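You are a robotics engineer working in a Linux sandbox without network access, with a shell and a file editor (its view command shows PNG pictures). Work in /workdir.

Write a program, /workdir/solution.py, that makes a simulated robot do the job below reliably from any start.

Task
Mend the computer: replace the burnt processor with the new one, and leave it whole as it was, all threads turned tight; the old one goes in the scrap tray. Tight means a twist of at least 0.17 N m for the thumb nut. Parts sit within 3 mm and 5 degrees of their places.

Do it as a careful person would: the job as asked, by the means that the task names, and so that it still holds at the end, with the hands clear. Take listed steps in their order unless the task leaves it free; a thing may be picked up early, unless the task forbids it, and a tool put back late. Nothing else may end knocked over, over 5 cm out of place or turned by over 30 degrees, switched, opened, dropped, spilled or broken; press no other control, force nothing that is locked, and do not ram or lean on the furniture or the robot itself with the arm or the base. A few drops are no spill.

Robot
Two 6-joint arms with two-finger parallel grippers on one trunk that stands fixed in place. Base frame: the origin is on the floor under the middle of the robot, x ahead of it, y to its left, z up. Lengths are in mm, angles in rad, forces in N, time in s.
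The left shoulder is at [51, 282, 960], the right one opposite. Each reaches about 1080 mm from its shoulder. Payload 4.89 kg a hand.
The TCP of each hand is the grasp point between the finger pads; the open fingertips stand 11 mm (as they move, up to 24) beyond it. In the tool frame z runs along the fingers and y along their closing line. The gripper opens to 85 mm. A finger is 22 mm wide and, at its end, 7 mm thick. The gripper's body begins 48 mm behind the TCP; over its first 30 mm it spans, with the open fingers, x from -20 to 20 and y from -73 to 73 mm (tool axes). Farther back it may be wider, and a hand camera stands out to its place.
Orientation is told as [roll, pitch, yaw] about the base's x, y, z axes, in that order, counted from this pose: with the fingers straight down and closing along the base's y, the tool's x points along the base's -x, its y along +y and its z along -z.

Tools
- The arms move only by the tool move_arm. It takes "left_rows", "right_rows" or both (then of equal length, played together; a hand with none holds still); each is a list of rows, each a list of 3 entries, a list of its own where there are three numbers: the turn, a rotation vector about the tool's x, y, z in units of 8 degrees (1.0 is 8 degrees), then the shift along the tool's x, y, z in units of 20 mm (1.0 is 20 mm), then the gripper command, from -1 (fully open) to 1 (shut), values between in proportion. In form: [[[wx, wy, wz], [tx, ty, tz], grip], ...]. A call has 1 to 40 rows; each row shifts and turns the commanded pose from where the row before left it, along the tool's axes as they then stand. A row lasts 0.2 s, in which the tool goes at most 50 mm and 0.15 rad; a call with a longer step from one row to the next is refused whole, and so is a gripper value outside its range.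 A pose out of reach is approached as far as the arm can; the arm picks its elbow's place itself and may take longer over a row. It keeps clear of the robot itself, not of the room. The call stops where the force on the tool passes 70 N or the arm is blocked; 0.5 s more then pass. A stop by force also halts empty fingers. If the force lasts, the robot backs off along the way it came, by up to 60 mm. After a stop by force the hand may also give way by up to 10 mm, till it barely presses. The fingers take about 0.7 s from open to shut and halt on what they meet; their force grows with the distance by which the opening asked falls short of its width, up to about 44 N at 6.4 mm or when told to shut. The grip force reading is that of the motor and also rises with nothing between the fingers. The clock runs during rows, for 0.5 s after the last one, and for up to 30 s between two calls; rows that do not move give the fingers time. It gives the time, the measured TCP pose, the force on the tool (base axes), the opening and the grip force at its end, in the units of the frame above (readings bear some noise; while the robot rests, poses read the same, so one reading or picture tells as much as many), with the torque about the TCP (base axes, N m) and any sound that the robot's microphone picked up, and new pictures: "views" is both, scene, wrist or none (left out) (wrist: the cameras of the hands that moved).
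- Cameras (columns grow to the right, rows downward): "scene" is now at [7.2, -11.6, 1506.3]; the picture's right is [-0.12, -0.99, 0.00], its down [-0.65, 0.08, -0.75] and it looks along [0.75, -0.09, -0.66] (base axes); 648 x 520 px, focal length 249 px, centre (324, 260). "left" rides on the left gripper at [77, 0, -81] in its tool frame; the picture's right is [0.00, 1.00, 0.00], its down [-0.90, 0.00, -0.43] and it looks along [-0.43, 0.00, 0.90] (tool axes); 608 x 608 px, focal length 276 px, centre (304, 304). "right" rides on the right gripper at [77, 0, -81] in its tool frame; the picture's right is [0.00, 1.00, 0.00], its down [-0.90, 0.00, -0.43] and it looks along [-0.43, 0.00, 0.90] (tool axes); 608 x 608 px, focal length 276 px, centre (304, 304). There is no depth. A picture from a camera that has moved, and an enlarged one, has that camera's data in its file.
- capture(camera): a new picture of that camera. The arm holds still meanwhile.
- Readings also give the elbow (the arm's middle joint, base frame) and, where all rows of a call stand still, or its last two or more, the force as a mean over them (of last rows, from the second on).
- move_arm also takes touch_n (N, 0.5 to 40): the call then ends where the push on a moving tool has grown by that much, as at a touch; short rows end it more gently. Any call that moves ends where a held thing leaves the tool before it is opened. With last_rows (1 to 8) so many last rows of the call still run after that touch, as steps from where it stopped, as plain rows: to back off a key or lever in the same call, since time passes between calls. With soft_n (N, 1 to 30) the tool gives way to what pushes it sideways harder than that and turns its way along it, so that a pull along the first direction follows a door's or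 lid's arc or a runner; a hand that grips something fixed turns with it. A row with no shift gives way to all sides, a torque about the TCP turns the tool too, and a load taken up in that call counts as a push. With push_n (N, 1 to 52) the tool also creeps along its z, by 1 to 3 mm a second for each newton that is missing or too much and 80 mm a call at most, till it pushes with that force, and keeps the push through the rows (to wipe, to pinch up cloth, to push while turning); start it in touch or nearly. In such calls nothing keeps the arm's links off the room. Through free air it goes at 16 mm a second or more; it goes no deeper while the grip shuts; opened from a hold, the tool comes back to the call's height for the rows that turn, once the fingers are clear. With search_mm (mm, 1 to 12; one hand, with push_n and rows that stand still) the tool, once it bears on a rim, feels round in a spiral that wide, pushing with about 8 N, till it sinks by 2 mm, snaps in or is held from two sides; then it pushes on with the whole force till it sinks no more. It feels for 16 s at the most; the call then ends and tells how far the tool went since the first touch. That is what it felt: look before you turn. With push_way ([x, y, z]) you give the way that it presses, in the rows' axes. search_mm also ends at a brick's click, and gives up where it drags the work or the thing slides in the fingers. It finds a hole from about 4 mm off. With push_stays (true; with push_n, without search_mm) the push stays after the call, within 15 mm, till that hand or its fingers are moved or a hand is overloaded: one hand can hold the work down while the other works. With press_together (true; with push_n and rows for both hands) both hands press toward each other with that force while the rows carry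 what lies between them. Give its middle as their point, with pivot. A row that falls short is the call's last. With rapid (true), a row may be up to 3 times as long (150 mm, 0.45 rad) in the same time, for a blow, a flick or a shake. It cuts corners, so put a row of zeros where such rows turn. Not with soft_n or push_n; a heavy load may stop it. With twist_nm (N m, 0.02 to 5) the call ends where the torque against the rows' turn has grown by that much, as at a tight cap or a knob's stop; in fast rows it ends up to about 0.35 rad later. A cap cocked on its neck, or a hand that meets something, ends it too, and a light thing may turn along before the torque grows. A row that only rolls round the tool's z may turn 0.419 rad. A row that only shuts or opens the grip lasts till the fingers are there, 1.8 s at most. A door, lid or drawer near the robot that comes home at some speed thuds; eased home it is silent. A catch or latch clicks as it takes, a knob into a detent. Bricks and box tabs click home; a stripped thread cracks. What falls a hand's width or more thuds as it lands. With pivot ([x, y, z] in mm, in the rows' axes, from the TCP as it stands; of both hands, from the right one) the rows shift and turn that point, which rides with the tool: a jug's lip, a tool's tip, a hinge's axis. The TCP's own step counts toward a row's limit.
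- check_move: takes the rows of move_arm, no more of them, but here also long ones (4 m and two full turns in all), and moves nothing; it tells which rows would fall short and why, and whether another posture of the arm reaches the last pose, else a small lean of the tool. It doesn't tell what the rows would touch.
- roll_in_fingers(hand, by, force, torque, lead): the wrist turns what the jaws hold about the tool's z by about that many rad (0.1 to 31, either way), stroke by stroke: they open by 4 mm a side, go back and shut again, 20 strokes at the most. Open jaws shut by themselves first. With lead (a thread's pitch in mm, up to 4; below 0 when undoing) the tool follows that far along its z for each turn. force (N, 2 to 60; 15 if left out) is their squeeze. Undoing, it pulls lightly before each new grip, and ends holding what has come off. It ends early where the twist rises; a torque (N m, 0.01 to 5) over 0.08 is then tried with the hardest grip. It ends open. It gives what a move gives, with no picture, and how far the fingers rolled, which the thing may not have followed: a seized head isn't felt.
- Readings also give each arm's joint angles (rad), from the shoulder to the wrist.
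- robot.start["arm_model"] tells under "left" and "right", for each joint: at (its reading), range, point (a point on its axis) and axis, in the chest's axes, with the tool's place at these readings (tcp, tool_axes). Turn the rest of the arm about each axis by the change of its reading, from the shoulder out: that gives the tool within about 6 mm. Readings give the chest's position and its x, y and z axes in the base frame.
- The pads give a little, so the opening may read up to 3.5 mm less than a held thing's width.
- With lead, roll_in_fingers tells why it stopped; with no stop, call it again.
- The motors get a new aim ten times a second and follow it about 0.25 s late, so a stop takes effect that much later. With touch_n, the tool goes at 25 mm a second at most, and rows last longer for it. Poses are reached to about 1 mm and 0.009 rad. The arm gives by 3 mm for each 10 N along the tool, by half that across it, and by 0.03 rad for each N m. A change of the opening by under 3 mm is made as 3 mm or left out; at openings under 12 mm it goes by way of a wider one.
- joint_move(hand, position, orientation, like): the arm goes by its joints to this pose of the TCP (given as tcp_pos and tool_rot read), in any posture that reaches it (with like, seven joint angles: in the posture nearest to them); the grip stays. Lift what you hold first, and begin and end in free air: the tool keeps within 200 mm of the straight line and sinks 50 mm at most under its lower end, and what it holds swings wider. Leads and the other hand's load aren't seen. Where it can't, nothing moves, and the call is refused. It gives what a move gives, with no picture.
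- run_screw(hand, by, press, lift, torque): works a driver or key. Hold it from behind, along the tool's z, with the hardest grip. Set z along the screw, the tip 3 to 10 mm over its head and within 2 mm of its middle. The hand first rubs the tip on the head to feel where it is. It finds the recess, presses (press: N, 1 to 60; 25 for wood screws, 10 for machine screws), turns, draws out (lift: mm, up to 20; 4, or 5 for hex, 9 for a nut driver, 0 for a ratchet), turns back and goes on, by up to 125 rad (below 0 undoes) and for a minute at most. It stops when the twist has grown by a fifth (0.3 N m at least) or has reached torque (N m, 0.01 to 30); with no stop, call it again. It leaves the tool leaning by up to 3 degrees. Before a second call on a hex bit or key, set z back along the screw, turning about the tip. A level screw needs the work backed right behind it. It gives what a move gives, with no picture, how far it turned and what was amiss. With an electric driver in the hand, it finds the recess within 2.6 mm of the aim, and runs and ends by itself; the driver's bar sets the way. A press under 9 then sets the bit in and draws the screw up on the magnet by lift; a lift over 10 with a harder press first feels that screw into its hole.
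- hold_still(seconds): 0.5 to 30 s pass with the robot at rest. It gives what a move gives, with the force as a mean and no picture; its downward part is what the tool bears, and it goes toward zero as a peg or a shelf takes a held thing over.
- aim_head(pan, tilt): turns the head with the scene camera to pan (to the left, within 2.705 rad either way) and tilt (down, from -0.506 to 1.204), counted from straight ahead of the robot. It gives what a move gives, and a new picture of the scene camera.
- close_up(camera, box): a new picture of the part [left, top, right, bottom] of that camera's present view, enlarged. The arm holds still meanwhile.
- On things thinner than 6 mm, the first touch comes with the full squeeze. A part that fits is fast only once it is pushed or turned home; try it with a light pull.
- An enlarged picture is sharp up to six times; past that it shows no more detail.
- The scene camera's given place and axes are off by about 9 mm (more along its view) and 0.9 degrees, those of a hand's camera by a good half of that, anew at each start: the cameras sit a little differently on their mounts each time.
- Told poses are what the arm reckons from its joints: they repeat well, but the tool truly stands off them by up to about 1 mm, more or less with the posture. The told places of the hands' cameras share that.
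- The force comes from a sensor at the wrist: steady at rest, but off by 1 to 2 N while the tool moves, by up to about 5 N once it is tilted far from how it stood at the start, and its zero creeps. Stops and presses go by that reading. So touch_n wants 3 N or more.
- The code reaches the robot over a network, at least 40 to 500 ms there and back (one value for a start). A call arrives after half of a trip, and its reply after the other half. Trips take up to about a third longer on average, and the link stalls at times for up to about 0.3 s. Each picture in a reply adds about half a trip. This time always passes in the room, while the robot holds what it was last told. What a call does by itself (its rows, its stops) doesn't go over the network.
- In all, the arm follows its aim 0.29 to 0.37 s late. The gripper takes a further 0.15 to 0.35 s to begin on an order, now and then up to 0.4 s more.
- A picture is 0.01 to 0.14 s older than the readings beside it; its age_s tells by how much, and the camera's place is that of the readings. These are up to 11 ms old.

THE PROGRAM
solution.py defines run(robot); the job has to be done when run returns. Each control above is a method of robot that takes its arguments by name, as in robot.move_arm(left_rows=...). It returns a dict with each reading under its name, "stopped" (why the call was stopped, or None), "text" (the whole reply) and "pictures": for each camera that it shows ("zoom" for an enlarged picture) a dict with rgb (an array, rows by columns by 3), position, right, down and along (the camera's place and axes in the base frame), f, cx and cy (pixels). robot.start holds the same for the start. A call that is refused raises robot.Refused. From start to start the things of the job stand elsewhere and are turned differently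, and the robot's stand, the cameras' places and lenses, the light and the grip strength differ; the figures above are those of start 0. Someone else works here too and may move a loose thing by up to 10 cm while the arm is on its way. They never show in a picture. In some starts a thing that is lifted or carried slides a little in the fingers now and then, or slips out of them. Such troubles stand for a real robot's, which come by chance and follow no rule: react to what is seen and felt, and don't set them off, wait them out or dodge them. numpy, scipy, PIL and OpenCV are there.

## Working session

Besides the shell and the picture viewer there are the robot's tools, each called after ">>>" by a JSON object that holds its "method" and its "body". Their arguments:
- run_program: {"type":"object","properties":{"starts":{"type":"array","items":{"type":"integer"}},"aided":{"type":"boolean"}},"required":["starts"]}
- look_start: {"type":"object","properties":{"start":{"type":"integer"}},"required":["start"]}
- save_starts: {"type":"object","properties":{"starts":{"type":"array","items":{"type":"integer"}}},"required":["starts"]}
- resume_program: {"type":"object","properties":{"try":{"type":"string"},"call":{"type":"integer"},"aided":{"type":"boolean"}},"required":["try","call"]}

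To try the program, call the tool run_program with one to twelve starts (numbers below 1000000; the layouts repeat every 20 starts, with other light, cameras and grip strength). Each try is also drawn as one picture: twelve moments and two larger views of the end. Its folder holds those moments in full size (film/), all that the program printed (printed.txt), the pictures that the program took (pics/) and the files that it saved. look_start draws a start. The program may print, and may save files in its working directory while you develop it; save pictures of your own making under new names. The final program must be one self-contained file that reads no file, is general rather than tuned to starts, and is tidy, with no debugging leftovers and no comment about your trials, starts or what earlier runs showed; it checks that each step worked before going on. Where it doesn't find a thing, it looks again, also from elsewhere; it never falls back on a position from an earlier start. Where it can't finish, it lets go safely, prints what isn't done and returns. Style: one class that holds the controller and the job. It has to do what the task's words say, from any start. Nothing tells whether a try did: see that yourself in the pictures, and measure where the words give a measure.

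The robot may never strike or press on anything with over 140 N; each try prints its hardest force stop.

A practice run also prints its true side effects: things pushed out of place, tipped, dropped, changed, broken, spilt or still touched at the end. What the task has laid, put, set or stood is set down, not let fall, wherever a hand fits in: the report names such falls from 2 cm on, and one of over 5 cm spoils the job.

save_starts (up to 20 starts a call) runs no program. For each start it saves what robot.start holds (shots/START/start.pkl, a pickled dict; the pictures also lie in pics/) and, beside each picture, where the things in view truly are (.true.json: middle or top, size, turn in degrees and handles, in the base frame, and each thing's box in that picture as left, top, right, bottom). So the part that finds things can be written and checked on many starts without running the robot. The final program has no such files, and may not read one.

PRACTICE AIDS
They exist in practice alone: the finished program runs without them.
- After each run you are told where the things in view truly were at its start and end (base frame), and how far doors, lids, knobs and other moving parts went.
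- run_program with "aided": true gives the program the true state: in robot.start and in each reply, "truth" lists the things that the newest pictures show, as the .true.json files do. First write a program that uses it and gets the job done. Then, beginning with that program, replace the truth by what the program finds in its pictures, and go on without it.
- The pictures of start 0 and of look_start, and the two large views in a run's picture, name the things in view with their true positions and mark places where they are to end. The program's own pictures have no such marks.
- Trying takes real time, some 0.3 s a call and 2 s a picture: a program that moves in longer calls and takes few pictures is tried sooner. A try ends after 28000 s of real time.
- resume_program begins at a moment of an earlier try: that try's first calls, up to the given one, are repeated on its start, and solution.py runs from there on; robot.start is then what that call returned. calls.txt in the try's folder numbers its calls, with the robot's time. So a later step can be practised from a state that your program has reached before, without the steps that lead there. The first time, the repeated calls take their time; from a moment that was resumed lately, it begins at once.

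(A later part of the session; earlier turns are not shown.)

```bash
cd /workdir; cat dev/hook.py; cat dev/x1.py; cat dev/mk.py; cat dev/rl.py; cat dev/show.py
```

```text
# ---- development wrapper
import builtins, json as _json, time as _time, traceback as _tb
_log = open('log.txt', 'w'); _views = open('views.jsonl', 'w'); _states = open('states.jsonl', 'w'); _S = SimpleNamespace(done=0, n=0, depth=0, truth=[], org=None, t=0, w0=_time.time())
def print(*a):
    builtins.print(' ' * _S.depth + '##', *a, file=_log, flush=True)
    if not str(a[0]).startswith('Done'): builtins.print(*a)
    else: _S.done += 1
def _w(*a): builtins.print(' ' * _S.depth + ' '.join(map(str, a)), file=_log, flush=True)
def _kn(k): return k.name + ('' if k.body[2, 2] > 0.5 else '_over' if k.body[2, 2] < -0.5 else '_side')
def _dump(j):
    L = lambda a: None if a is None else np.asarray(a).tolist()
    _states.write(_json.dumps(dict(n=_S.n, done=_S.done, org=L(_S.org), hand=j.hand, opening=j.opening, seat=L(j.seat), stands=L(j.stands), **{k: {h: L(v) for h, v in getattr(j, k).items()} for k in ('aim', 'base', 'mount')},
        lens={h: (v.f, L(v.centre)) for h, v in j.lens.items()}, things=[([k is t.kind for k in t.kinds].index(True), L(t.pose), L(t.home), t.fallen) for t in j.things])) + '\n'); _states.flush()
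def _restore(robot, st):
    A = lambda a: None if a is None else np.array(a)
    pic = lambda h: dict(rgb=np.zeros((608, 608, 3)), f=st['lens'][h][0], cx=st['lens'][h][1][0], cy=st['lens'][h][1][1], position=[0, 0, 0], right=[1, 0, 0], down=[0, 1, 0], along=[0, 0, 1])
    robot.start = dict(robot.hold_still(seconds=0.5), pictures={h: pic(h) for h in SIDES})
    j = Job(robot); _S.org = A(st['org']); _S.done = st['done']
    j.hand, j.opening, j.seat, j.stands = st['hand'], st['opening'], A(st['seat']), list(A(st['stands']))
    for k in ('base', 'mount') + ('aim',) * ('aim' in st): setattr(j, k, {h: A(v) for h, v in st[k].items()})
    for t, (k, p, h, f) in zip(j.things, st['things']): t.kind, t.pose, t.home, t.fallen = t.kinds[k], A(p), A(h), f
    return j
def _f(x):
    if isinstance(x, np.ndarray) and x.shape == (4, 4):
        l = np.degrees(lean_of(x)); return '[%.1f %.1f %.1f y%.1f l%.1f,%.1f]' % (*x[:3, 3], np.degrees(yaw_of(x)), l[0], l[1])
    if isinstance(x, SimpleNamespace) and hasattr(x, 'support'): return '<%s %s %.2f>' % (_kn(x.kind), _f(x.pose), x.support)
    if isinstance(x, SimpleNamespace) and hasattr(x, 'edges'): return _kn(x)
    if isinstance(x, SimpleNamespace): return getattr(x, 'name', 'v%s' % getattr(x, 'n', ''))
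    if callable(x): return x.__name__
    if isinstance(x, (float, np.floating)): return '%.2f' % x
    if isinstance(x, (tuple, list)): return '(' + ','.join(map(_f, x)) + ')' if len(x) < 5 else '(..%d)' % len(x)
    if isinstance(x, np.ndarray): return str(np.round(x, 1).tolist())
    if hasattr(x, '__next__'): return 'gen'
    return str(x)
_TN = {'mainboard': 'mainboard', 'scrap tray': 'scrap tray', 'new processor': 'new proc', 'burnt processor': 'burnt', 'cooler': 'copper', 'fan': 'fan', 'clamp bar': 'bar', 'first nut': 'nut', 'second nut': 'nut'}
def _tr(thing, pose=None):
    pose = thing.pose if pose is None else pose
    c = [t for t in _S.truth if _TN.get(thing.name, '??') in t['name'] and 'centre' in t]
    if not c or _S.org is None or pose is None: return ''
    t = min(c, key=lambda t: norm(np.array(t['centre']) - _S.org - pose[:3, 3]))
    return 'TRUE[%.1f %.1f %.0f..%.0f y%.0f t%s]' % (*(np.array(t['centre']) - _S.org)[:2], *(np.array(t['foot_top_z']) - 749), t['yaw'] + 90, t['tilt'])
class _Proxy:
    def __init__(s, r):
        s._r = r; s.start = r.start; s.Refused = r.Refused
        for t in r.start.get('truth', []):
            if 'work board' in t['name']: _S.org = np.array([t['centre'][0] + 0.4, t['centre'][1], 749])
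    def __getattr__(s, name):
        def call(**k):
            _S.n += 1
            r = getattr(s._r, name)(**k)
            if r.get('pictures'): _S.truth = r.get('truth') or []
            for t in _S.truth:
                if 'work board' in t['name'] and _S.org is None: _S.org = np.array([t['centre'][0] + 0.4, t['centre'][1], 749])
            _S.t = r.get('t', _S.t)
            if name == 'move_arm':
                h = 'left' if 'left_rows' in k else 'right'
                _w('.%d t%.0f %s n%d %s p%s r%s F%s Tz%s o%s %s' % (_S.n, _S.t, h[0], len(k[h + '_rows']), {a: b for a, b in k.items() if 'rows' not in a} or '', r[h + '_tcp_pos'], r[h + '_tool_rot'], r[h + '_ft_force'], r[h + '_wrist_torque'][2], r[h + '_opening'], (r['stopped'] or '')[11:90]))
                for x in r['text'].split('\n'):
                    if not x.startswith(('left_', 'right_', 't:', 'chest', 'head pan', 'stopped', 'stops so', 'truth')) and 'joints allow' not in x: _w('!! ' + x[:200])
            return r
        return call
def _wrap(name):
    f = getattr(Job, name)
    def g(self, *a, **k):
        quiet = name in ('recognise', 'refine', 'has_colours', 'plan', 'turned_to_mark', 'fix_on_grid', 'capture', 'close_up', 'check_hold', 'confirm', 'find_mat', 'lower')
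        if name == 'locate' and self.load is None and self.tray.pose is not None: _dump(self)
        if not quiet: _w('>', name, *map(_f, a))
        _S.depth += 1
        try: r = f(self, *a, **k)
        finally: _S.depth -= 1
        extra = ''
        if name in ('capture', 'close_up'):
            r.n = _S.n
            _views.write(_json.dumps(dict(n=_S.n, what=name, hand=self.hand, kind=_kn(a[0]) if a else None, guess=a[1].tolist() if a else None, pose=r.pose.tolist(), f=r.f, centre=r.centre.tolist(), where=self.where().tolist(), load=self.load and self.load.name, truth=_S.truth, org=None if _S.org is None else _S.org.tolist(), caller=_tb.extract_stack()[-2].name)) + '\n'); _views.flush()
        if name in ('inspect', 'confirm'): extra = _kn(a[0].kind) + _f(a[0].pose) + _tr(a[0])
        if name == 'check_hold' and self.load: extra = 'hold ' + _f(self.hold) + ' at ' + _f(self.where() @ self.hold) + _tr(self.load, self.where() @ self.hold)
        if name == 'grip' and r: extra = 'hold ' + _f(self.hold)
        if name == 'calibrate': extra = 'base ' + _f(self.base[a[0]]) + ' mount ' + _f(self.mount[a[0]][:3, 3])
        if name == 'fix_on_grid': extra = _f(twist_of(inv(self.where() @ self.mount[self.hand]) @ a[0].pose) * (1, 1, 1, 200, 200, 200))
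        if name == 'refine': extra = _f([v for v in a[0]]) + _kn(a[1])
        if name == 'lower': extra = 'at ' + _f(self.where()) + ' goal ' + _f(a[0])
        if name == 'read_socket': extra = _f(self.seat)
        if name == 'has_colours' and (r or a[1].f < 330): return r
        if name == 'calibrate': _w('<', name, len(r), extra); return r
        _w('<', name, _f(r), extra)
        return r
    setattr(Job, name, g)
for _n in 'find_mat calibrate fix_on_grid capture close_up refine has_colours turned_to_mark inspect confirm search locate plan grip pick check_hold hover touch_down lower put_aside insert unscrew run_down twist_tight read_socket follow_board into_tray turn_up recognise'.split():
    if hasattr(Job, _n): _wrap(_n)
_STATE, _script = None, None
def run(robot):
    try:
        if _STATE: _S.n = _STATE['n']
        j = _restore(_Proxy(robot), _STATE) if _STATE else Job(_Proxy(robot))
        if _script: _script(j)
        else:
            if _STATE:
                steps = j.steps()[_STATE['done']:]; j.steps = lambda: steps
            j.run()
    except Exception:
        _w(_tb.format_exc()); builtins.print(_tb.format_exc()[-600:])
    _w('END t', _S.t, 'wall', _time.time() - _S.w0)
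def _script(j):
    def shots(part, n=4):
        taken = []
        for _ in range(n):
            if j.vantage(carried(part.pose, (0, 0, part.kind.size[2] / 2)), 180, taken):
                taken.append(j.close_up(part.kind, part.pose, 26))
        _w('SHOTS', part.name, _kn(part.kind), _f(part.pose), _tr(part))
    def truth_xy(part):
        c = [t for t in _S.truth if _TN[part.name] in t['name'] and 'centre' in t]
        t = min(c, key=lambda t: norm(np.array(t['centre']) - _S.org - part.pose[:3, 3]))
        return (np.array(t['centre']) - _S.org)[:2]
    def still(thing):
        j.close_up(thing.kind, thing.pose, 6); return True
    j.is_still_there = still
    def turn(part, kind, nxt):
        part.kinds, part.kind = (part.kinds[0], kind, nxt), kind
        for _ in range(4):
            j.turn_up(part)
            if part.kind is not kind or norm(lean_of(part.pose)) > 0.3: break
        _w('TURNED', _kn(part.kind), _f(part.pose))
        body = part.pose @ part.kind.body
        part.kind = nxt; pose = body @ inv(nxt.body)
        part.pose = flat((*pose[:2, 3], 0), yaw_of(pose))
        shots(part, 1)
        part.pose[:2, 3] = truth_xy(part)
        shots(part)
    for part, K, tips, insets in ((j.nuts[0], NUTS, (1, 1), (-4, -0.5)), (j.stack[1], FANS, (1, 14), (-8, 1))):
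        up = lying(K[0], (0, 0, 0), K[0].period, tip=tips[0], righting=QUARTER, inset=insets[0])
        side2 = lying(K[0], QUARTER, 2 * np.pi, tip=tips[1], righting=QUARTER, inset=insets[1])
        turn(part, up, side2); turn(part, side2, K[2]); turn(part, K[2], K[1]); turn(part, K[1], K[0])
        part.kinds = K
    up = lying(CHIP, (0, 0, 0), CHIP.period, tip=-1, righting=(1.85, 0, 0), inset=2)
    j.new.kind = CHIP; j.locate(j.new); j.shift_aside(j.new)
    turn(j.new, up, CHIPS[1]); turn(j.new, CHIPS[1], CHIP)
    j.withdraw()
"""mk.py [script.py|-] [run call]"""
import sys,json,py_compile
s=open('/workdir/dev/main.py').read()+open('/workdir/dev/hook.py').read()
if len(sys.argv)>1 and sys.argv[1]!='-': s+='\n'+open(sys.argv[1]).read()
if len(sys.argv)>3:
    sts=[json.loads(l) for l in open(f'/workdir/runs/{sys.argv[2]}/states.jsonl')]
    st=[x for x in sts if x['n']<=int(sys.argv[3])][-1]; print('resume at call',st['n'],'done',st['done'])
    s+='\n_STATE = '+repr(st)+'\n'
open('/workdir/solution.py','w').write(s); py_compile.compile('/workdir/solution.py',cfile='/tmp/x.pyc',doraise=True); print('built')
import sys,time,json,glob,pickle,os; sys.path.insert(0,'/workdir/dev')
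import numpy as np, cv2
from PIL import Image
import main as M
from types import SimpleNamespace as NS
from numpy.linalg import inv,norm
np.set_printoptions(suppress=True,linewidth=200)
J=M.Job.__new__(M.Job)
KIND={k.name:k for k in(M.NUT,M.BAR,M.FAN,M.COOLER,M.CHIP,M.TRAY,M.SOCKET,M.BOARD)}
def recs(run): 
    out=[json.loads(l) for l in open(f'/workdir/runs/{run}/views.jsonl')]
    fs=sorted(glob.glob(f'/workdir/runs/{run}/pics/*.png'),key=lambda f:int(os.path.basename(f).split('_')[0]))[-len(out):]
    for r,f in zip(out,fs): r['run']=run; r['file']=f
    return out
def pfile(r): return r['file']
def view(r):
    return NS(rgb=np.array(Image.open(pfile(r)).convert('RGB'),np.float32),pose=np.array(r['pose']),f=r['f'],centre=np.array(r['centre']),n=r['n'],r=r)
def rec(run,n): return [r for r in recs(run) if r['n']==n][0]
def tw(p): l=np.degrees(M.lean_of(p)); return np.round(np.r_[p[:3,3],l[:2],np.degrees(M.yaw_of(p))],2)
def draw(v,k,pose):
    im=np.ascontiguousarray(v.rgb.astype(np.uint8)); t=J.trace(v,k,pose,0.6); m=J.misses(t,pose)
    for u in J.pixels(v,M.carried(pose,J.outline(v,k,pose)[0])): cv2.circle(im,tuple(np.round((u-.5)*16).astype(int).tolist()),16,(255,0,255),-1,cv2.LINE_AA,4)
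    for u in t.spots[abs(m)<.35]: cv2.circle(im,tuple(np.round((u-.5)*16).astype(int).tolist()),20,(0,255,255),-1,cv2.LINE_AA,4)
    return im
def sheet(ims,cols=4,w=470,labels=None):
    ims=[cv2.resize(np.asarray(i,np.uint8),(w,w),interpolation=cv2.INTER_AREA) for i in ims]
    for i,l in zip(ims,labels or []): cv2.putText(i,str(l),(4,16),0,0.5,(255,255,0),1,cv2.LINE_AA)
    cols=min(cols,len(ims))
    while len(ims)%cols: ims.append(0*ims[0])
    Image.fromarray(np.vstack([np.hstack(ims[i:i+cols]) for i in range(0,len(ims),cols)])).save('/tmp/m.png')
exec(open('/workdir/dev/rl.py').read())
run=sys.argv[1]; ns=[int(a) for a in sys.argv[2:]]
fs=[rec(run,n)['file'] for n in ns]
sheet([np.array(Image.open(f).convert('RGB')) for f in fs],4 if len(ns)>3 else 3,400 if len(ns)>3 else 560,ns)
```

>>> {"method": "resume_program", "body": {"try": "014_start0", "call": 269, "aided": true}}

```text
start 0: the program ran to its end; ended at 978 s after 283 calls; force stops 0; side effects: retro cpu is still touched; picture: runs/015_start0/film.png
truly, at the start (base frame, mm): new processor middle [905.0, 50.0, 760.0], turned -90.0 degrees; copper cooler middle [755.0, -120.0, 798.0], turned -90.0 degrees; cooler fan middle [755.0, -120.0, 811.0], turned -90.0 degrees; clamp bar middle [755.0, -120.0, 821.0], turned -90.0 degrees; thumb nut middle [755.0, -78.0, 831.0], turned -90.0 degrees; thumb nut middle [755.0, -162.0, 831.0], turned -90.0 degrees; retro scrap top [915.0, -310.0, 753.0], turned -90.0 degrees
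truly, at the end (base frame, mm): new processor middle [745.0, 26.0, 786.0], turned 48.0 degrees; copper cooler middle [699.0, -306.0, 768.0], turned -90.0 degrees; cooler fan middle [714.0, 100.0, 755.0], turned -90.0 degrees; clamp bar middle [804.0, 40.0, 752.0], turned -90.0 degrees; thumb nut middle [805.0, -292.0, 756.0], turned 0.0 degrees; thumb nut middle [685.0, 10.0, 756.0], turned -178.0 degrees; burnt processor middle [913.0, -310.0, 756.0], turned 0.0 degrees; retro scrap top [915.0, -310.0, 753.0], turned -90.0 degrees; computer mainboard middle [780.0, -130.0, 791.0], turned -90.0 degrees; computer work board middle [815.0, -120.0, 748.0], turned -90.0 degrees; scrap tray middle [915.0, -310.0, 760.0], turned -90.0 degrees; computer leaflet middle [1122.0, -48.0, 873.0], turned -95.0 degrees; teal t-shirt middle [1052.0, 320.0, 751.0], its own corners (two of the hem, then the upper outer ends) [[895.0, 274.0, 749.0], [895.0, 366.0, 750.0], [997.0, 420.0, 750.0], [997.0, 219.0, 750.0]], the middle of its top edge [869.0, 320.0, 742.0], 28% lying open
atch(view, kind, slid, 12, 0.6)[:3]:
                                        ~~~~~~~~~~^^^^^^^^^^^^^^^^^^^^^^^^^^^
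  File "solution.py", line 532, in match
    x, y = corner[:, None, None] + np.indices(count) * cell
                                   ~~~~~~~~~~^^^^^^^
    res = empty((N,) + dimensions, dtype=dtype)
numpy._core._exceptions._ArrayMemoryError: Unable to allocate 3.99 GiB for an array with shape (2, 16894, 15851) and data type int64
```

```bash
cd /workdir; cut -c1-210 runs/015_start0/log.txt | grep -v '^ *\.[0-9]* t' | head -300
```

```text
> turn_up first nut
 < plan (right,[0.0 15.9 23.0 y90.0 l-57.3,0.0]) 
 > pick first nut right [0.0 15.9 23.0 y90.0 l-57.3,0.0]
  > grip first nut right [0.0 15.9 23.0 y90.0 l-57.3,0.0] None
   < close_up v273 
   < lower 0.12 at [-78.1 144.2 23.2 y120.2 l-49.6,-28.8] goal [-78.0 143.8 23.0 y120.1 l-49.6,-28.7]
  < grip True hold [10.9 0.0 -26.2 y-90.1 l0.0,-57.4]
 < pick True 
 > put_aside righting_places
  > hover [-4.8 -164.8 12.3 y-44.9 l63.8,-63.5] 17
    < close_up v281 
   < check_hold None hold [10.2 -0.1 -26.2 y-90.1 l0.0,-57.4] at [-4.0 -164.9 30.7 y-44.6 l63.6,-63.6]TRUE[-10.4 -171.0 14..47 y226 t90]
  < hover True 
  > touch_down [-4.8 -164.8 12.3 y-44.9 l63.8,-63.5]
   < lower 3.74 at [-21.4 -180.7 28.7 y45.0 l23.1,-23.3] goal [-20.9 -180.8 24.9 y45.1 l23.1,-23.1]
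  < touch_down -0.26 
 < put_aside True 
< turn_up None 
TURNED nut_side [-10.3 -169.9 -0.2 y-45.0 l0.1,-0.2]
< close_up v287 
SHOTS first nut nut_side [-10.3 -169.9 0.0 y-45.0 l0.0,0.0] TRUE[-10.4 -172.0 -5..29 y226 t90]
< close_up v289 
< close_up v291 
< close_up v293 
< close_up v295 
SHOTS first nut nut_side [-10.4 -172.0 0.0 y-45.0 l0.0,0.0] TRUE[-10.4 -172.0 -5..29 y226 t90]
> turn_up first nut
 < plan (right,[0.0 0.0 24.7 y90.0 l0.0,0.0]) 
 > pick first nut right [0.0 0.0 24.7 y90.0 l0.0,0.0]
  > grip first nut right [0.0 0.0 24.7 y90.0 l0.0,0.0] None
   < close_up v297 
   < lower 0.22 at [-10.0 -172.6 24.9 y44.9 l-0.1,0.1] goal [-10.4 -172.0 24.7 y45.0 l0.0,0.0]
  < grip True hold [0.1 0.0 -25.0 y-89.9 l0.0,-0.1]
 < pick True 
 > put_aside
  > hover [-10.0 -170.0 0.0 y-179.9 l0.0,0.0] 17
    < close_up v303 
   < check_hold None hold [1.5 -0.2 -25.8 y-90.5 l0.0,-0.1] at [-9.5 -172.1 16.5 y179.6 l-0.1,-0.2]TRUE[-10.4 -172.0 12..46 y90 t91]
  < hover True 
  > touch_down [-10.0 -170.0 0.0 y-179.9 l0.0,0.0]
   < lower 3.04 at [-9.3 -168.7 24.9 y-89.4 l-0.0,-0.1] goal [-9.8 -168.5 21.8 y-89.4 l0.1,0.0]
  < touch_down -0.96 
 < put_aside True 
< turn_up None 
> turn_up first nut
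 < plan (right,[0.0 19.4 23.0 y90.0 l-57.3,0.0]) 
 > pick first nut right [0.0 19.4 23.0 y90.0 l-57.3,0.0]
  > grip first nut right [0.0 19.4 23.0 y90.0 l-57.3,0.0] None
   < close_up v310 
   < lower -0.36 at [-9.8 -190.4 21.8 y-89.6 l57.4,0.4] goal [-9.5 -189.6 22.1 y-89.8 l57.2,0.0]
  < grip True hold [8.6 0.0 -29.5 y-90.1 l0.1,-57.5]
 < pick True 
 > put_aside righting_places
  > hover [-1.3 -161.3 7.4 y-44.9 l63.8,-63.5] 17
    < close_up v318 
   < check_hold None hold [6.7 0.4 -28.5 y-91.0 l0.1,-57.5] at [-2.9 -163.3 24.0 y-46.5 l63.6,-63.9]TRUE[-11.4 -172.0 16..31 y267 t179]
    < close_up v322 
   < check_hold None hold [6.8 0.3 -28.8 y-90.4 l0.1,-57.5] at [-0.2 -161.0 24.6 y-44.4 l63.7,-63.8]TRUE[-9.4 -170.0 16..32 y267 t178]
  < hover True 
  > touch_down [-1.3 -161.3 7.4 y-44.9 l63.8,-63.5]
   < lower 4.90 at [-16.7 -177.0 28.9 y45.0 l22.2,-23.3] goal [-16.2 -176.4 24.0 y45.1 l22.6,-23.3]
  < touch_down 0.90 
 < put_aside True 
< turn_up None 
TURNED nut_over [-10.4 -170.8 0.9 y-45.1 l-0.4,0.0]
< close_up v328 
SHOTS first nut nut_over [-10.4 -170.8 0.0 y-45.1 l0.0,0.0] TRUE[-10.4 -171.0 0..15 y267 t180]
< close_up v330 
< close_up v332 
< close_up v334 
< close_up v336 
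SHOTS first nut nut_over [-10.4 -171.0 0.0 y-45.1 l0.0,0.0] TRUE[-10.4 -171.0 0..15 y267 t180]
> turn_up first nut
 < plan (right,[0.0 14.4 23.0 y90.0 l-57.3,0.0]) 
 > pick first nut right [0.0 14.4 23.0 y90.0 l-57.3,0.0]
  > grip first nut right [0.0 14.4 23.0 y90.0 l-57.3,0.0] None
   < close_up v339 
   < lower 0.73 at [-9.7 -185.7 23.8 y-90.0 l57.1,-0.2] goal [-10.4 -185.4 23.0 y-90.1 l57.3,-0.1]
  < grip True hold [12.1 0.0 -25.4 y-90.1 l-0.2,-57.1]
 < pick True 
 > put_aside righting_places
  > hover [-10.0 -162.7 12.3 y0.1 l90.0,0.2] 17
    < close_up v346 
   < check_hold None hold [11.5 -0.1 -25.9 y-90.1 l-0.2,-57.1] at [-9.5 -161.9 28.5 y-0.1 l89.6,0.1]TRUE[-10.4 -170.0 16..41 y90 t90]
  < hover True 
  > touch_down [-10.0 -162.7 12.3 y0.1 l90.0,0.2]
   < lower 3.92 at [-9.8 -186.7 27.7 y90.2 l33.1,0.2] goal [-10.0 -186.4 23.7 y90.3 l32.9,0.2]
  < touch_down -0.08 
 < put_aside True 
< turn_up None 
TURNED nut_side [-9.7 -170.3 -0.0 y0.0 l0.1,-0.0]
< close_up v352 
SHOTS first nut nut_side [-9.7 -170.3 0.0 y0.0 l0.0,0.0] TRUE[-11.4 -171.0 0..24 y90 t90]
< close_up v354 
< close_up v356 
< close_up v358 
< close_up v360 
SHOTS first nut nut_side [-11.4 -171.0 0.0 y0.0 l0.0,0.0] TRUE[-11.4 -171.0 0..24 y90 t90]
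> turn_up first nut
 < plan (right,[0.0 0.0 24.7 y90.0 l0.0,0.0]) 
 > pick first nut right [0.0 0.0 24.7 y90.0 l0.0,0.0]
  > grip first nut right [0.0 0.0 24.7 y90.0 l0.0,0.0] None
   < close_up v362 
   < lower -0.57 at [-10.6 -170.8 24.1 y90.1 l0.2,-0.1] goal [-11.4 -171.0 24.7 y90.0 l0.0,0.0]
  < grip True hold [-0.2 0.0 -24.0 y-90.0 l0.1,0.2]
 < pick True 
 > put_aside
  > hover [-10.0 -170.0 0.0 y-179.9 l0.0,0.0] 17
    < close_up v368 
   < check_hold None hold [0.3 -0.2 -24.0 y-90.0 l0.1,0.2] at [-10.8 -171.8 15.2 y-179.5 l0.0,0.0]TRUE[-11.4 -173.0 15..39 y-89 t90]
  < hover True 
  > touch_down [-10.0 -170.0 0.0 y-179.9 l0.0,0.0]
   < lower 4.16 at [-10.5 -169.3 24.2 y-89.9 l-0.1,0.1] goal [-9.7 -169.6 20.0 y-89.9 l-0.2,0.1]
  < touch_down 0.16 
 < put_aside True 
< turn_up None 
> turn_up first nut
 < plan (right,[0.0 19.4 23.0 y90.0 l-57.3,0.0]) 
 > pick first nut right [0.0 19.4 23.0 y90.0 l-57.3,0.0]
  > grip first nut right [0.0 19.4 23.0 y90.0 l-57.3,0.0] None
   < close_up v375 
   < lower -0.61 at [-10.4 -189.2 22.6 y-89.8 l57.2,0.2] goal [-10.8 -189.1 23.2 y-89.9 l57.4,0.1]
  < grip True hold [8.3 0.0 -28.6 y-90.1 l0.0,-57.2]
 < pick True 
 > put_aside righting_places
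  > hover [-10.0 -157.7 7.4 y0.1 l90.0,0.2] 17
    < close_up v382 
   < check_hold None hold [9.1 -0.3 -29.0 y-89.5 l0.0,-57.2] at [-9.9 -157.0 24.1 y0.4 l90.1,-0.3]TRUE[-10.4 -170.0 16..32 y90 t0]
  < hover True 
  > touch_down [-10.0 -157.7 7.4 y0.1 l90.0,0.2]
   < lower 4.07 at [-9.8 -181.6 26.9 y89.6 l32.8,0.3] goal [-10.1 -181.0 22.8 y89.9 l32.8,0.5]
  < touch_down 0.07 
 < put_aside True 
< turn_up None 
TURNED nut [-9.6 -170.6 0.1 y-0.2 l0.0,0.0]
< close_up v388 
SHOTS first nut nut [-9.6 -170.6 0.0 y-0.2 l0.0,0.0] TRUE[-10.4 -172.0 0..15 y90 t0]
< close_up v390 
< close_up v392 
< close_up v394 
< close_up v396 
SHOTS first nut nut [-10.4 -172.0 0.0 y-0.2 l0.0,0.0] TRUE[-10.4 -172.0 0..15 y90 t0]
> turn_up fan
 < plan (left,[0.0 9.5 21.5 y90.0 l-57.3,0.0]) 
 > pick fan left [0.0 9.5 21.5 y90.0 l-57.3,0.0]
  > grip fan left [0.0 9.5 21.5 y90.0 l-57.3,0.0] None
   < close_up v400 
   < lower 0.33 at [-114.8 180.2 21.8 y-90.0 l57.2,0.1] goal [-115.0 180.5 21.5 y-89.9 l57.3,0.1]
  < grip True hold [13.1 0.0 -20.2 y-90.0 l0.1,-57.2]
 < pick True 
 > put_aside righting_places
  > hover [-94.0 220.0 25.0 y-89.9 l0.2,-90.0] 17
    < close_up v408 
   < check_hold None hold [13.9 -0.0 -20.8 y-90.3 l0.1,-57.2] at [-92.4 219.6 42.6 y-90.3 l-0.4,-89.9]TRUE[-100.4 219.0 18..68 y23 t90]
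  < hover True 
  > touch_down [-94.0 220.0 25.0 y-89.9 l0.2,-90.0]
   < lower 3.55 at [-116.5 219.6 34.5 y0.3 l-0.1,-32.8] goal [-117.0 220.1 31.0 y0.1 l-0.3,-32.8]
  < touch_down -0.45 
 < put_aside True 
< turn_up None 
TURNED fan_side [-99.5 219.7 -0.5 y-89.7 l0.1,0.1]
< close_up v414 
SHOTS fan fan_side [-99.5 219.7 0.0 y-89.7 l0.0,0.0] TRUE[-101.4 219.0 0..50 y-70 t90]
< close_up v416 
< close_up v418 
< close_up v420 
< close_up v422 
SHOTS fan fan_side [-101.4 219.0 0.0 y-89.7 l0.0,0.0] TRUE[-101.4 219.0 0..50 y-70 t90]
> turn_up fan
 < plan (left,[0.0 0.0 34.8 y90.0 l0.0,0.0]) 
 > pick fan left [0.0 0.0 34.8 y90.0 l0.0,0.0]
  > grip fan left [0.0 0.0 34.8 y90.0 l0.0,0.0] None
   < close_up v424 
   < lower -0.67 at [-101.1 218.8 34.1 y0.1 l-0.2,-0.1] goal [-101.4 219.0 34.8 y0.3 l0.0,0.0]
  < grip True hold [-0.5 0.0 -34.5 y-89.9 l0.2,0.2]
 < pick True 
 > put_aside
  > hover [-100.0 220.0 0.0 y-44.9 l0.0,0.0] 17
    < close_up v430 
   < check_hold None hold [1.4 -0.1 -35.8 y-90.1 l0.2,1.4] at [-99.0 221.0 15.4 y-45.3 l-0.9,0.9]TRUE[-100.4 220.0 17..67 y137 t89]
  < hover True 
  > touch_down [-100.0 220.0 0.0 y-44.9 l0.0,0.0]
   < lower 2.83 at [-102.3 217.8 34.6 y45.0 l0.8,-1.1] goal [-101.7 218.5 31.8 y45.2 l0.8,-1.1]
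  < touch_down -1.17 
 < put_aside True 
< turn_up None 
> turn_up fan
 < plan (left,[0.0 18.5 34.5 y90.0 l-57.3,0.0]) 
 > pick fan left [0.0 18.5 34.5 y90.0 l-57.3,0.0]
  > grip fan left [0.0 18.5 34.5 y90.0 l-57.3,0.0] None
   < close_up v436 
   < lower -0.18 at [-87.2 233.5 33.1 y44.9 l-40.5,40.7] goal [-87.5 232.3 33.3 y44.9 l-40.5,40.6]
  < grip True hold [18.5 0.0 -35.1 y-89.9 l0.1,-57.4]
 < pick True 
 > put_aside righting_places
  > hover [-75.0 220.0 6.0 y-89.9 l0.2,-90.0] 17
    < close_up v444 
   < check_hold None hold [17.3 0.0 -35.6 y-90.0 l0.1,-57.4] at [-75.6 220.0 21.7 y-89.9 l0.0,-90.0]TRUE[-101.4 220.0 16..28 y-90 t180]
  < hover True 
  > touch_down [-75.0 220.0 6.0 y-89.9 l0.2,-90.0]
   < lower 3.47 at [-107.9 220.4 26.1 y-0.0 l-0.0,-32.5] goal [-108.7 220.0 22.6 y0.1 l0.0,-32.6]
  < touch_down -0.53 
 < put_aside True 
< turn_up None 
TURNED fan_over [-99.2 220.4 -0.5 y-90.0 l0.0,0.0]
< close_up v450 
SHOTS fan fan_over [-99.2 220.4 0.0 y-90.0 l0.0,0.0] TRUE[-100.4 220.0 0..12 y-90 t180]
< close_up v452 
< close_up v454 
< close_up v456 
< close_up v458 
SHOTS fan fan_over [-100.4 220.0 0.0 y-90.0 l0.0,0.0] TRUE[-100.4 220.0 0..12 y-90 t180]
> turn_up fan
 < plan (left,[0.0 9.5 21.5 y90.0 l-57.3,0.0]) 
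 > pick fan left [0.0 9.5 21.5 y90.0 l-57.3,0.0]
  > grip fan left [0.0 9.5 21.5 y90.0 l-57.3,0.0] None
   < close_up v461 
   < lower -0.97 at [-100.3 210.7 20.5 y-89.8 l57.5,0.1] goal [-100.4 210.5 21.5 y-90.0 l57.3,0.0]
  < grip True hold [12.7 0.0 -19.2 y-90.2 l-0.2,-57.5]
 < pick True 
 > put_aside righting_places
  > hover [-94.0 220.0 25.0 y-89.9 l0.2,-90.0] 17
    < close_up v469 
   < check_hold None hold [13.2 -0.0 -20.0 y-90.3 l-0.2,-57.5] at [-93.7 220.2 41.2 y-89.6 l0.5,-89.9]TRUE[-101.4 220.0 16..66 y0 t90]
  < hover True 
  > touch_down [-94.0 220.0 25.0 y-89.9 l0.2,-90.0]
   < lower 3.55 at [-116.1 220.0 34.3 y0.6 l0.1,-32.4] goal [-115.9 220.0 30.8 y0.3 l0.0,-32.5]
  < touch_down -0.45 
 < put_aside True 
< turn_up None 
TURNED fan_side [-100.2 220.1 -0.5 y-89.7 l-0.0,0.1]
< close_up v475 
SHOTS fan fan_side [-100.2 220.1 0.0 y-89.7 l0.0,0.0] TRUE[-102.4 220.0 0..50 y0 t90]
< close_up v477 
< close_up v479 
< close_up v481 
< close_up v483 
SHOTS fan fan_side [-102.4 220.0 0.0 y-89.7 l0.0,0.0] TRUE[-102.4 220.0 0..50 y0 t90]
> turn_up fan
 < plan (left,[0.0 0.0 34.8 y90.0 l0.0,0.0]) 
 > pick fan left [0.0 0.0 34.8 y90.0 l0.0,0.0]
  > grip fan left [0.0 0.0 34.8 y90.0 l0.0,0.0] None
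   < close_up v485 
   < lower -0.77 at [-102.1 220.7 34.0 y0.6 l-0.0,-0.1] goal [-102.4 220.0 34.8 y0.3 l0.0,0.0]
  < grip True hold [-0.4 0.0 -34.3 y-90.3 l-0.1,0.1]
 < pick True 
 > put_aside
  > hover [-100.0 220.0 0.0 y-44.9 l0.0,0.0] 17
    < close_up v491 
   < check_hold None hold [1.2 -0.3 -35.2 y-90.3 l-0.1,0.1] at [-98.7 221.2 15.7 y-44.6 l0.0,-0.1]TRUE[-100.4 221.0 16..66 y46 t90]
  < hover True 
  > touch_down [-100.0 220.0 0.0 y-44.9 l0.0,0.0]
   < lower 3.42 at [-100.7 219.1 34.6 y45.7 l0.2,-0.0] goal [-101.0 219.2 31.2 y45.4 l0.1,0.0]
  < touch_down -0.58 
 < put_aside True 
< turn_up None 
> turn_up fan
 < plan (left,[0.0 18.5 34.5 y90.0 l-57.3,0.0]) 
 > pick fan left [0.0 18.5 34.5 y90.0 l-57.3,0.0]
  > grip fan left [0.0 18.5 34.5 y90.0 l-57.3,0.0] None
   < close_up v497 
   < lower -0.31 at [-87.0 232.8 33.6 y45.4 l-40.8,40.2] goal [-86.7 233.1 33.9 y45.4 l-40.7,40.2]
  < grip True hold [19.2 0.0 -34.7 y-90.0 l-0.2,-57.4]
 < pick True 
 > put_aside righting_places
  > hover [-75.0 220.0 6.0 y-89.9 l0.2,-90.0] 17
    < close_up v505 
   < check_hold None hold [18.8 -0.1 -35.6 y-89.8 l-0.2,-57.4] at [-75.4 220.3 21.6 y-89.5 l0.3,-89.7]TRUE[-102.4 220.0 16..28 y0 t0]
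  < hover True 
  > touch_down [-75.0 220.0 6.0 y-89.9 l0.2,-90.0]
   < lower 3.72 at [-110.4 220.1 25.5 y0.3 l0.3,-32.7] goal [-110.0 219.9 21.8 y0.2 l0.4,-32.6]
  < touch_down -0.28 
 < put_aside True 
< turn_up None 
TURNED fan [-100.3 220.2 -0.3 y-89.8 l-0.1,-0.0]
< close_up v511 
SHOTS fan fan [-100.3 220.2 0.0 y-89.8 l0.0,0.0] TRUE[-101.4 220.0 0..12 y0 t0]
< close_up v513 
< close_up v515 
< close_up v517 
< close_up v519 
SHOTS fan fan [-101.4 220.0 0.0 y-89.8 l0.0,0.0] TRUE[-101.4 220.0 0..12 y0 t0]
> locate new processor
 > inspect new processor new processor 2
  < close_up v521 
   < refine ([90.4 169.8 8.0 y0.0 l0.0,0.0],0.95) (v521)chip
   < turned_to_mark [90.4 169.8 8.0 y0.0 l0.0,0.0] 
  < recognise (<chip [90.4 169.8 8.0 y0.0 l0.0,0.0] 0.95>) 
  < close_up v523 
   < refine ([90.3 169.9 8.0 y0.1 l0.0,0.0],0.95) (v523)chip
   < turned_to_mark [90.3 169.9 8.0 y0.1 l0.0,0.0] 
  < recognise (<chip [90.3 169.9 8.0 y0.1 l0.0,0.0] 0.95>) 
   < refine ([90.4 169.8 8.0 y0.1 l0.0,0.0],0.89) (v521,v523)chip
  < confirm True chip[90.4 169.8 8.0 y0.1 l0.0,0.0]TRUE[89.6 170.0 8..14 y0 t0]
 < inspect True chip[90.4 169.8 8.0 y0.1 l0.0,0.0]TRUE[89.6 170.0 8..14 y0 t0]
< locate None 
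< plan (left,[-3.4 0.0 21.3 y0.0 l0.0,-8.6]) 
> pick new processor left [-3.4 0.0 21.3 y0.0 l0.0,-8.6]
 > grip new processor left [-3.4 0.0 21.3 y0.0 l0.0,-8.6] None
  < close_up v526 
```

View /workdir/runs/015_start0/film.png

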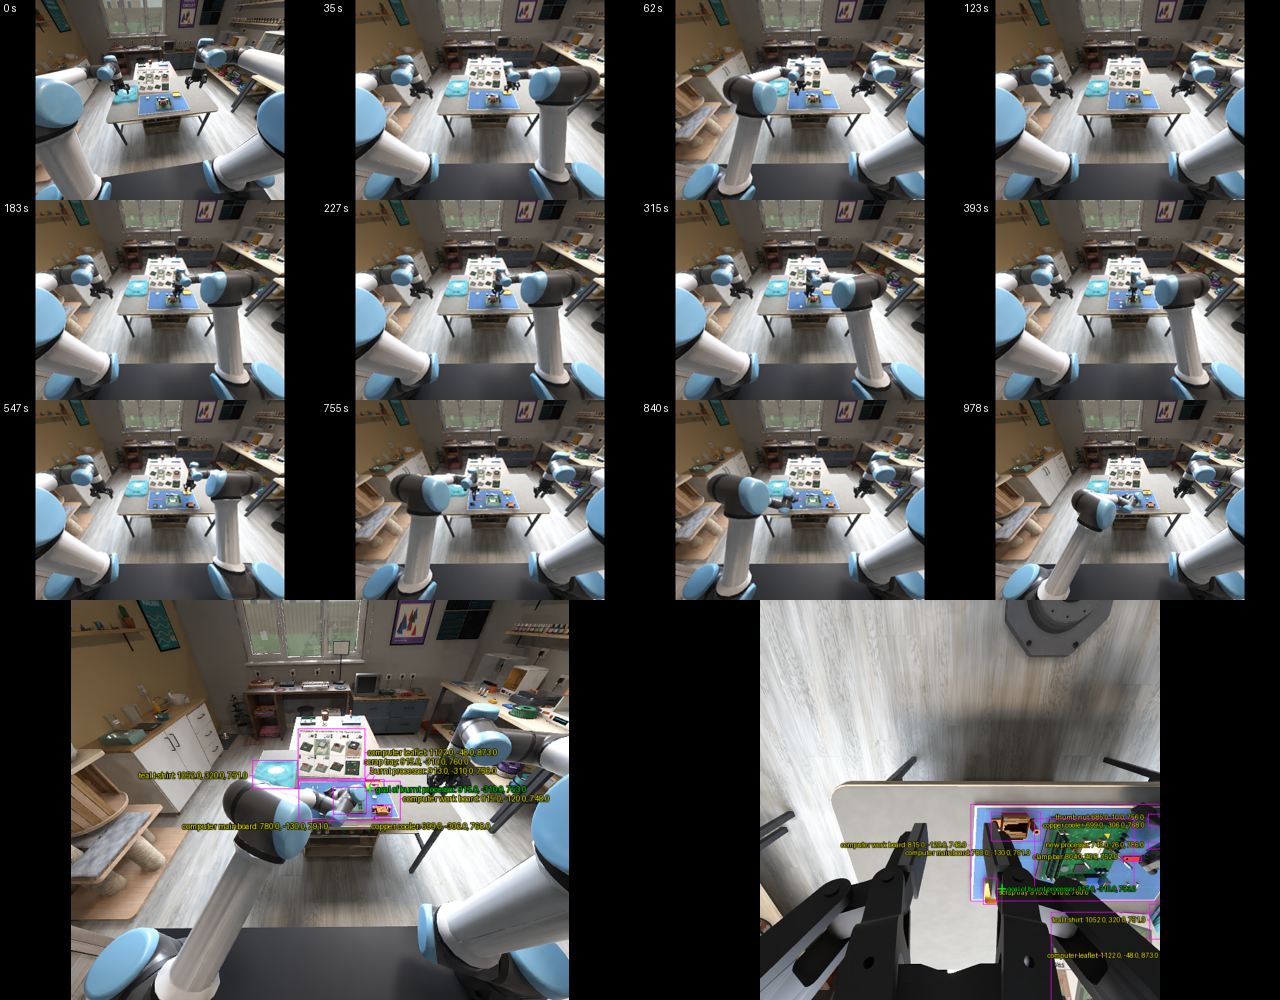

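```bash
cd /workdir; cut -c1-210 runs/015_start0/log.txt | tail -45; python3 dev/show.py 015_start0 289 293 330 334 354 358 416 420 452 456 477 481
```

```text
   .550 t975 l n18  p[728.3, 8.7, 836.7] r[0.0, -0.845, 0.794] F[0.1, 1.4, -2.1] Tz-0.18 o40.0 
   .551 t978 l n7 {'touch_n': 6} p[728.1, 8.9, 802.1] r[0.0, -0.843, 0.796] F[0.5, 1.8, -1.4] Tz-0.17 o40.0 
    < close_up v552 
Traceback (most recent call last):
  File "solution.py", line 1507, in run
    if _script: _script(j)
                ~~~~~~~^^^
  File "solution.py", line 1549, in _script
    turn(j.new, up, CHIPS[1]); turn(j.new, CHIPS[1], CHIP)
    ~~~~^^^^^^^^^^^^^^^^^^^^^
  File "solution.py", line 1533, in turn
    j.turn_up(part)
    ~~~~~~~~~^^^^^^
  File "solution.py", line 1481, in g
    try: r = f(self, *a, **k)
             ~^^^^^^^^^^^^^^^
  File "solution.py", line 1278, in turn_up
    elif self.pick(part, *plan) and self.put_aside(self.righting_places):
                                    ~~~~~~~~~~~~~~^^^^^^^^^^^^^^^^^^^^^^
  File "solution.py", line 1481, in g
    try: r = f(self, *a, **k)
             ~^^^^^^^^^^^^^^^
  File "solution.py", line 1123, in put_aside
    down = self.hover(goal, 17) and self.touch_down(goal) < slack - min(thing.kind.tip, 0)
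           ~~~~~~~~~~^^^^^^^^^^
  File "solution.py", line 1481, in g
    try: r = f(self, *a, **k)
             ~^^^^^^^^^^^^^^^
  File "solution.py", line 1103, in hover
    self.check_hold()
    ~~~~~~~~~~~~~~~^^
  File "solution.py", line 1481, in g
    try: r = f(self, *a, **k)
             ~^^^^^^^^^^^^^^^
  File "solution.py", line 1088, in check_hold
    for _, start in [(support, pose)] + self.match(view, kind, slid, 12, 0.6)[:3]:
                                        ~~~~~~~~~~^^^^^^^^^^^^^^^^^^^^^^^^^^^
  File "solution.py", line 532, in match
    x, y = corner[:, None, None] + np.indices(count) * cell
                                   ~~~~~~~~~~^^^^^^^
numpy._core._exceptions._ArrayMemoryError: Unable to allocate 3.99 GiB for an array with shape (2, 16894, 15851) and data type int64

END t 977.5 wall 1434.8641953468323
```

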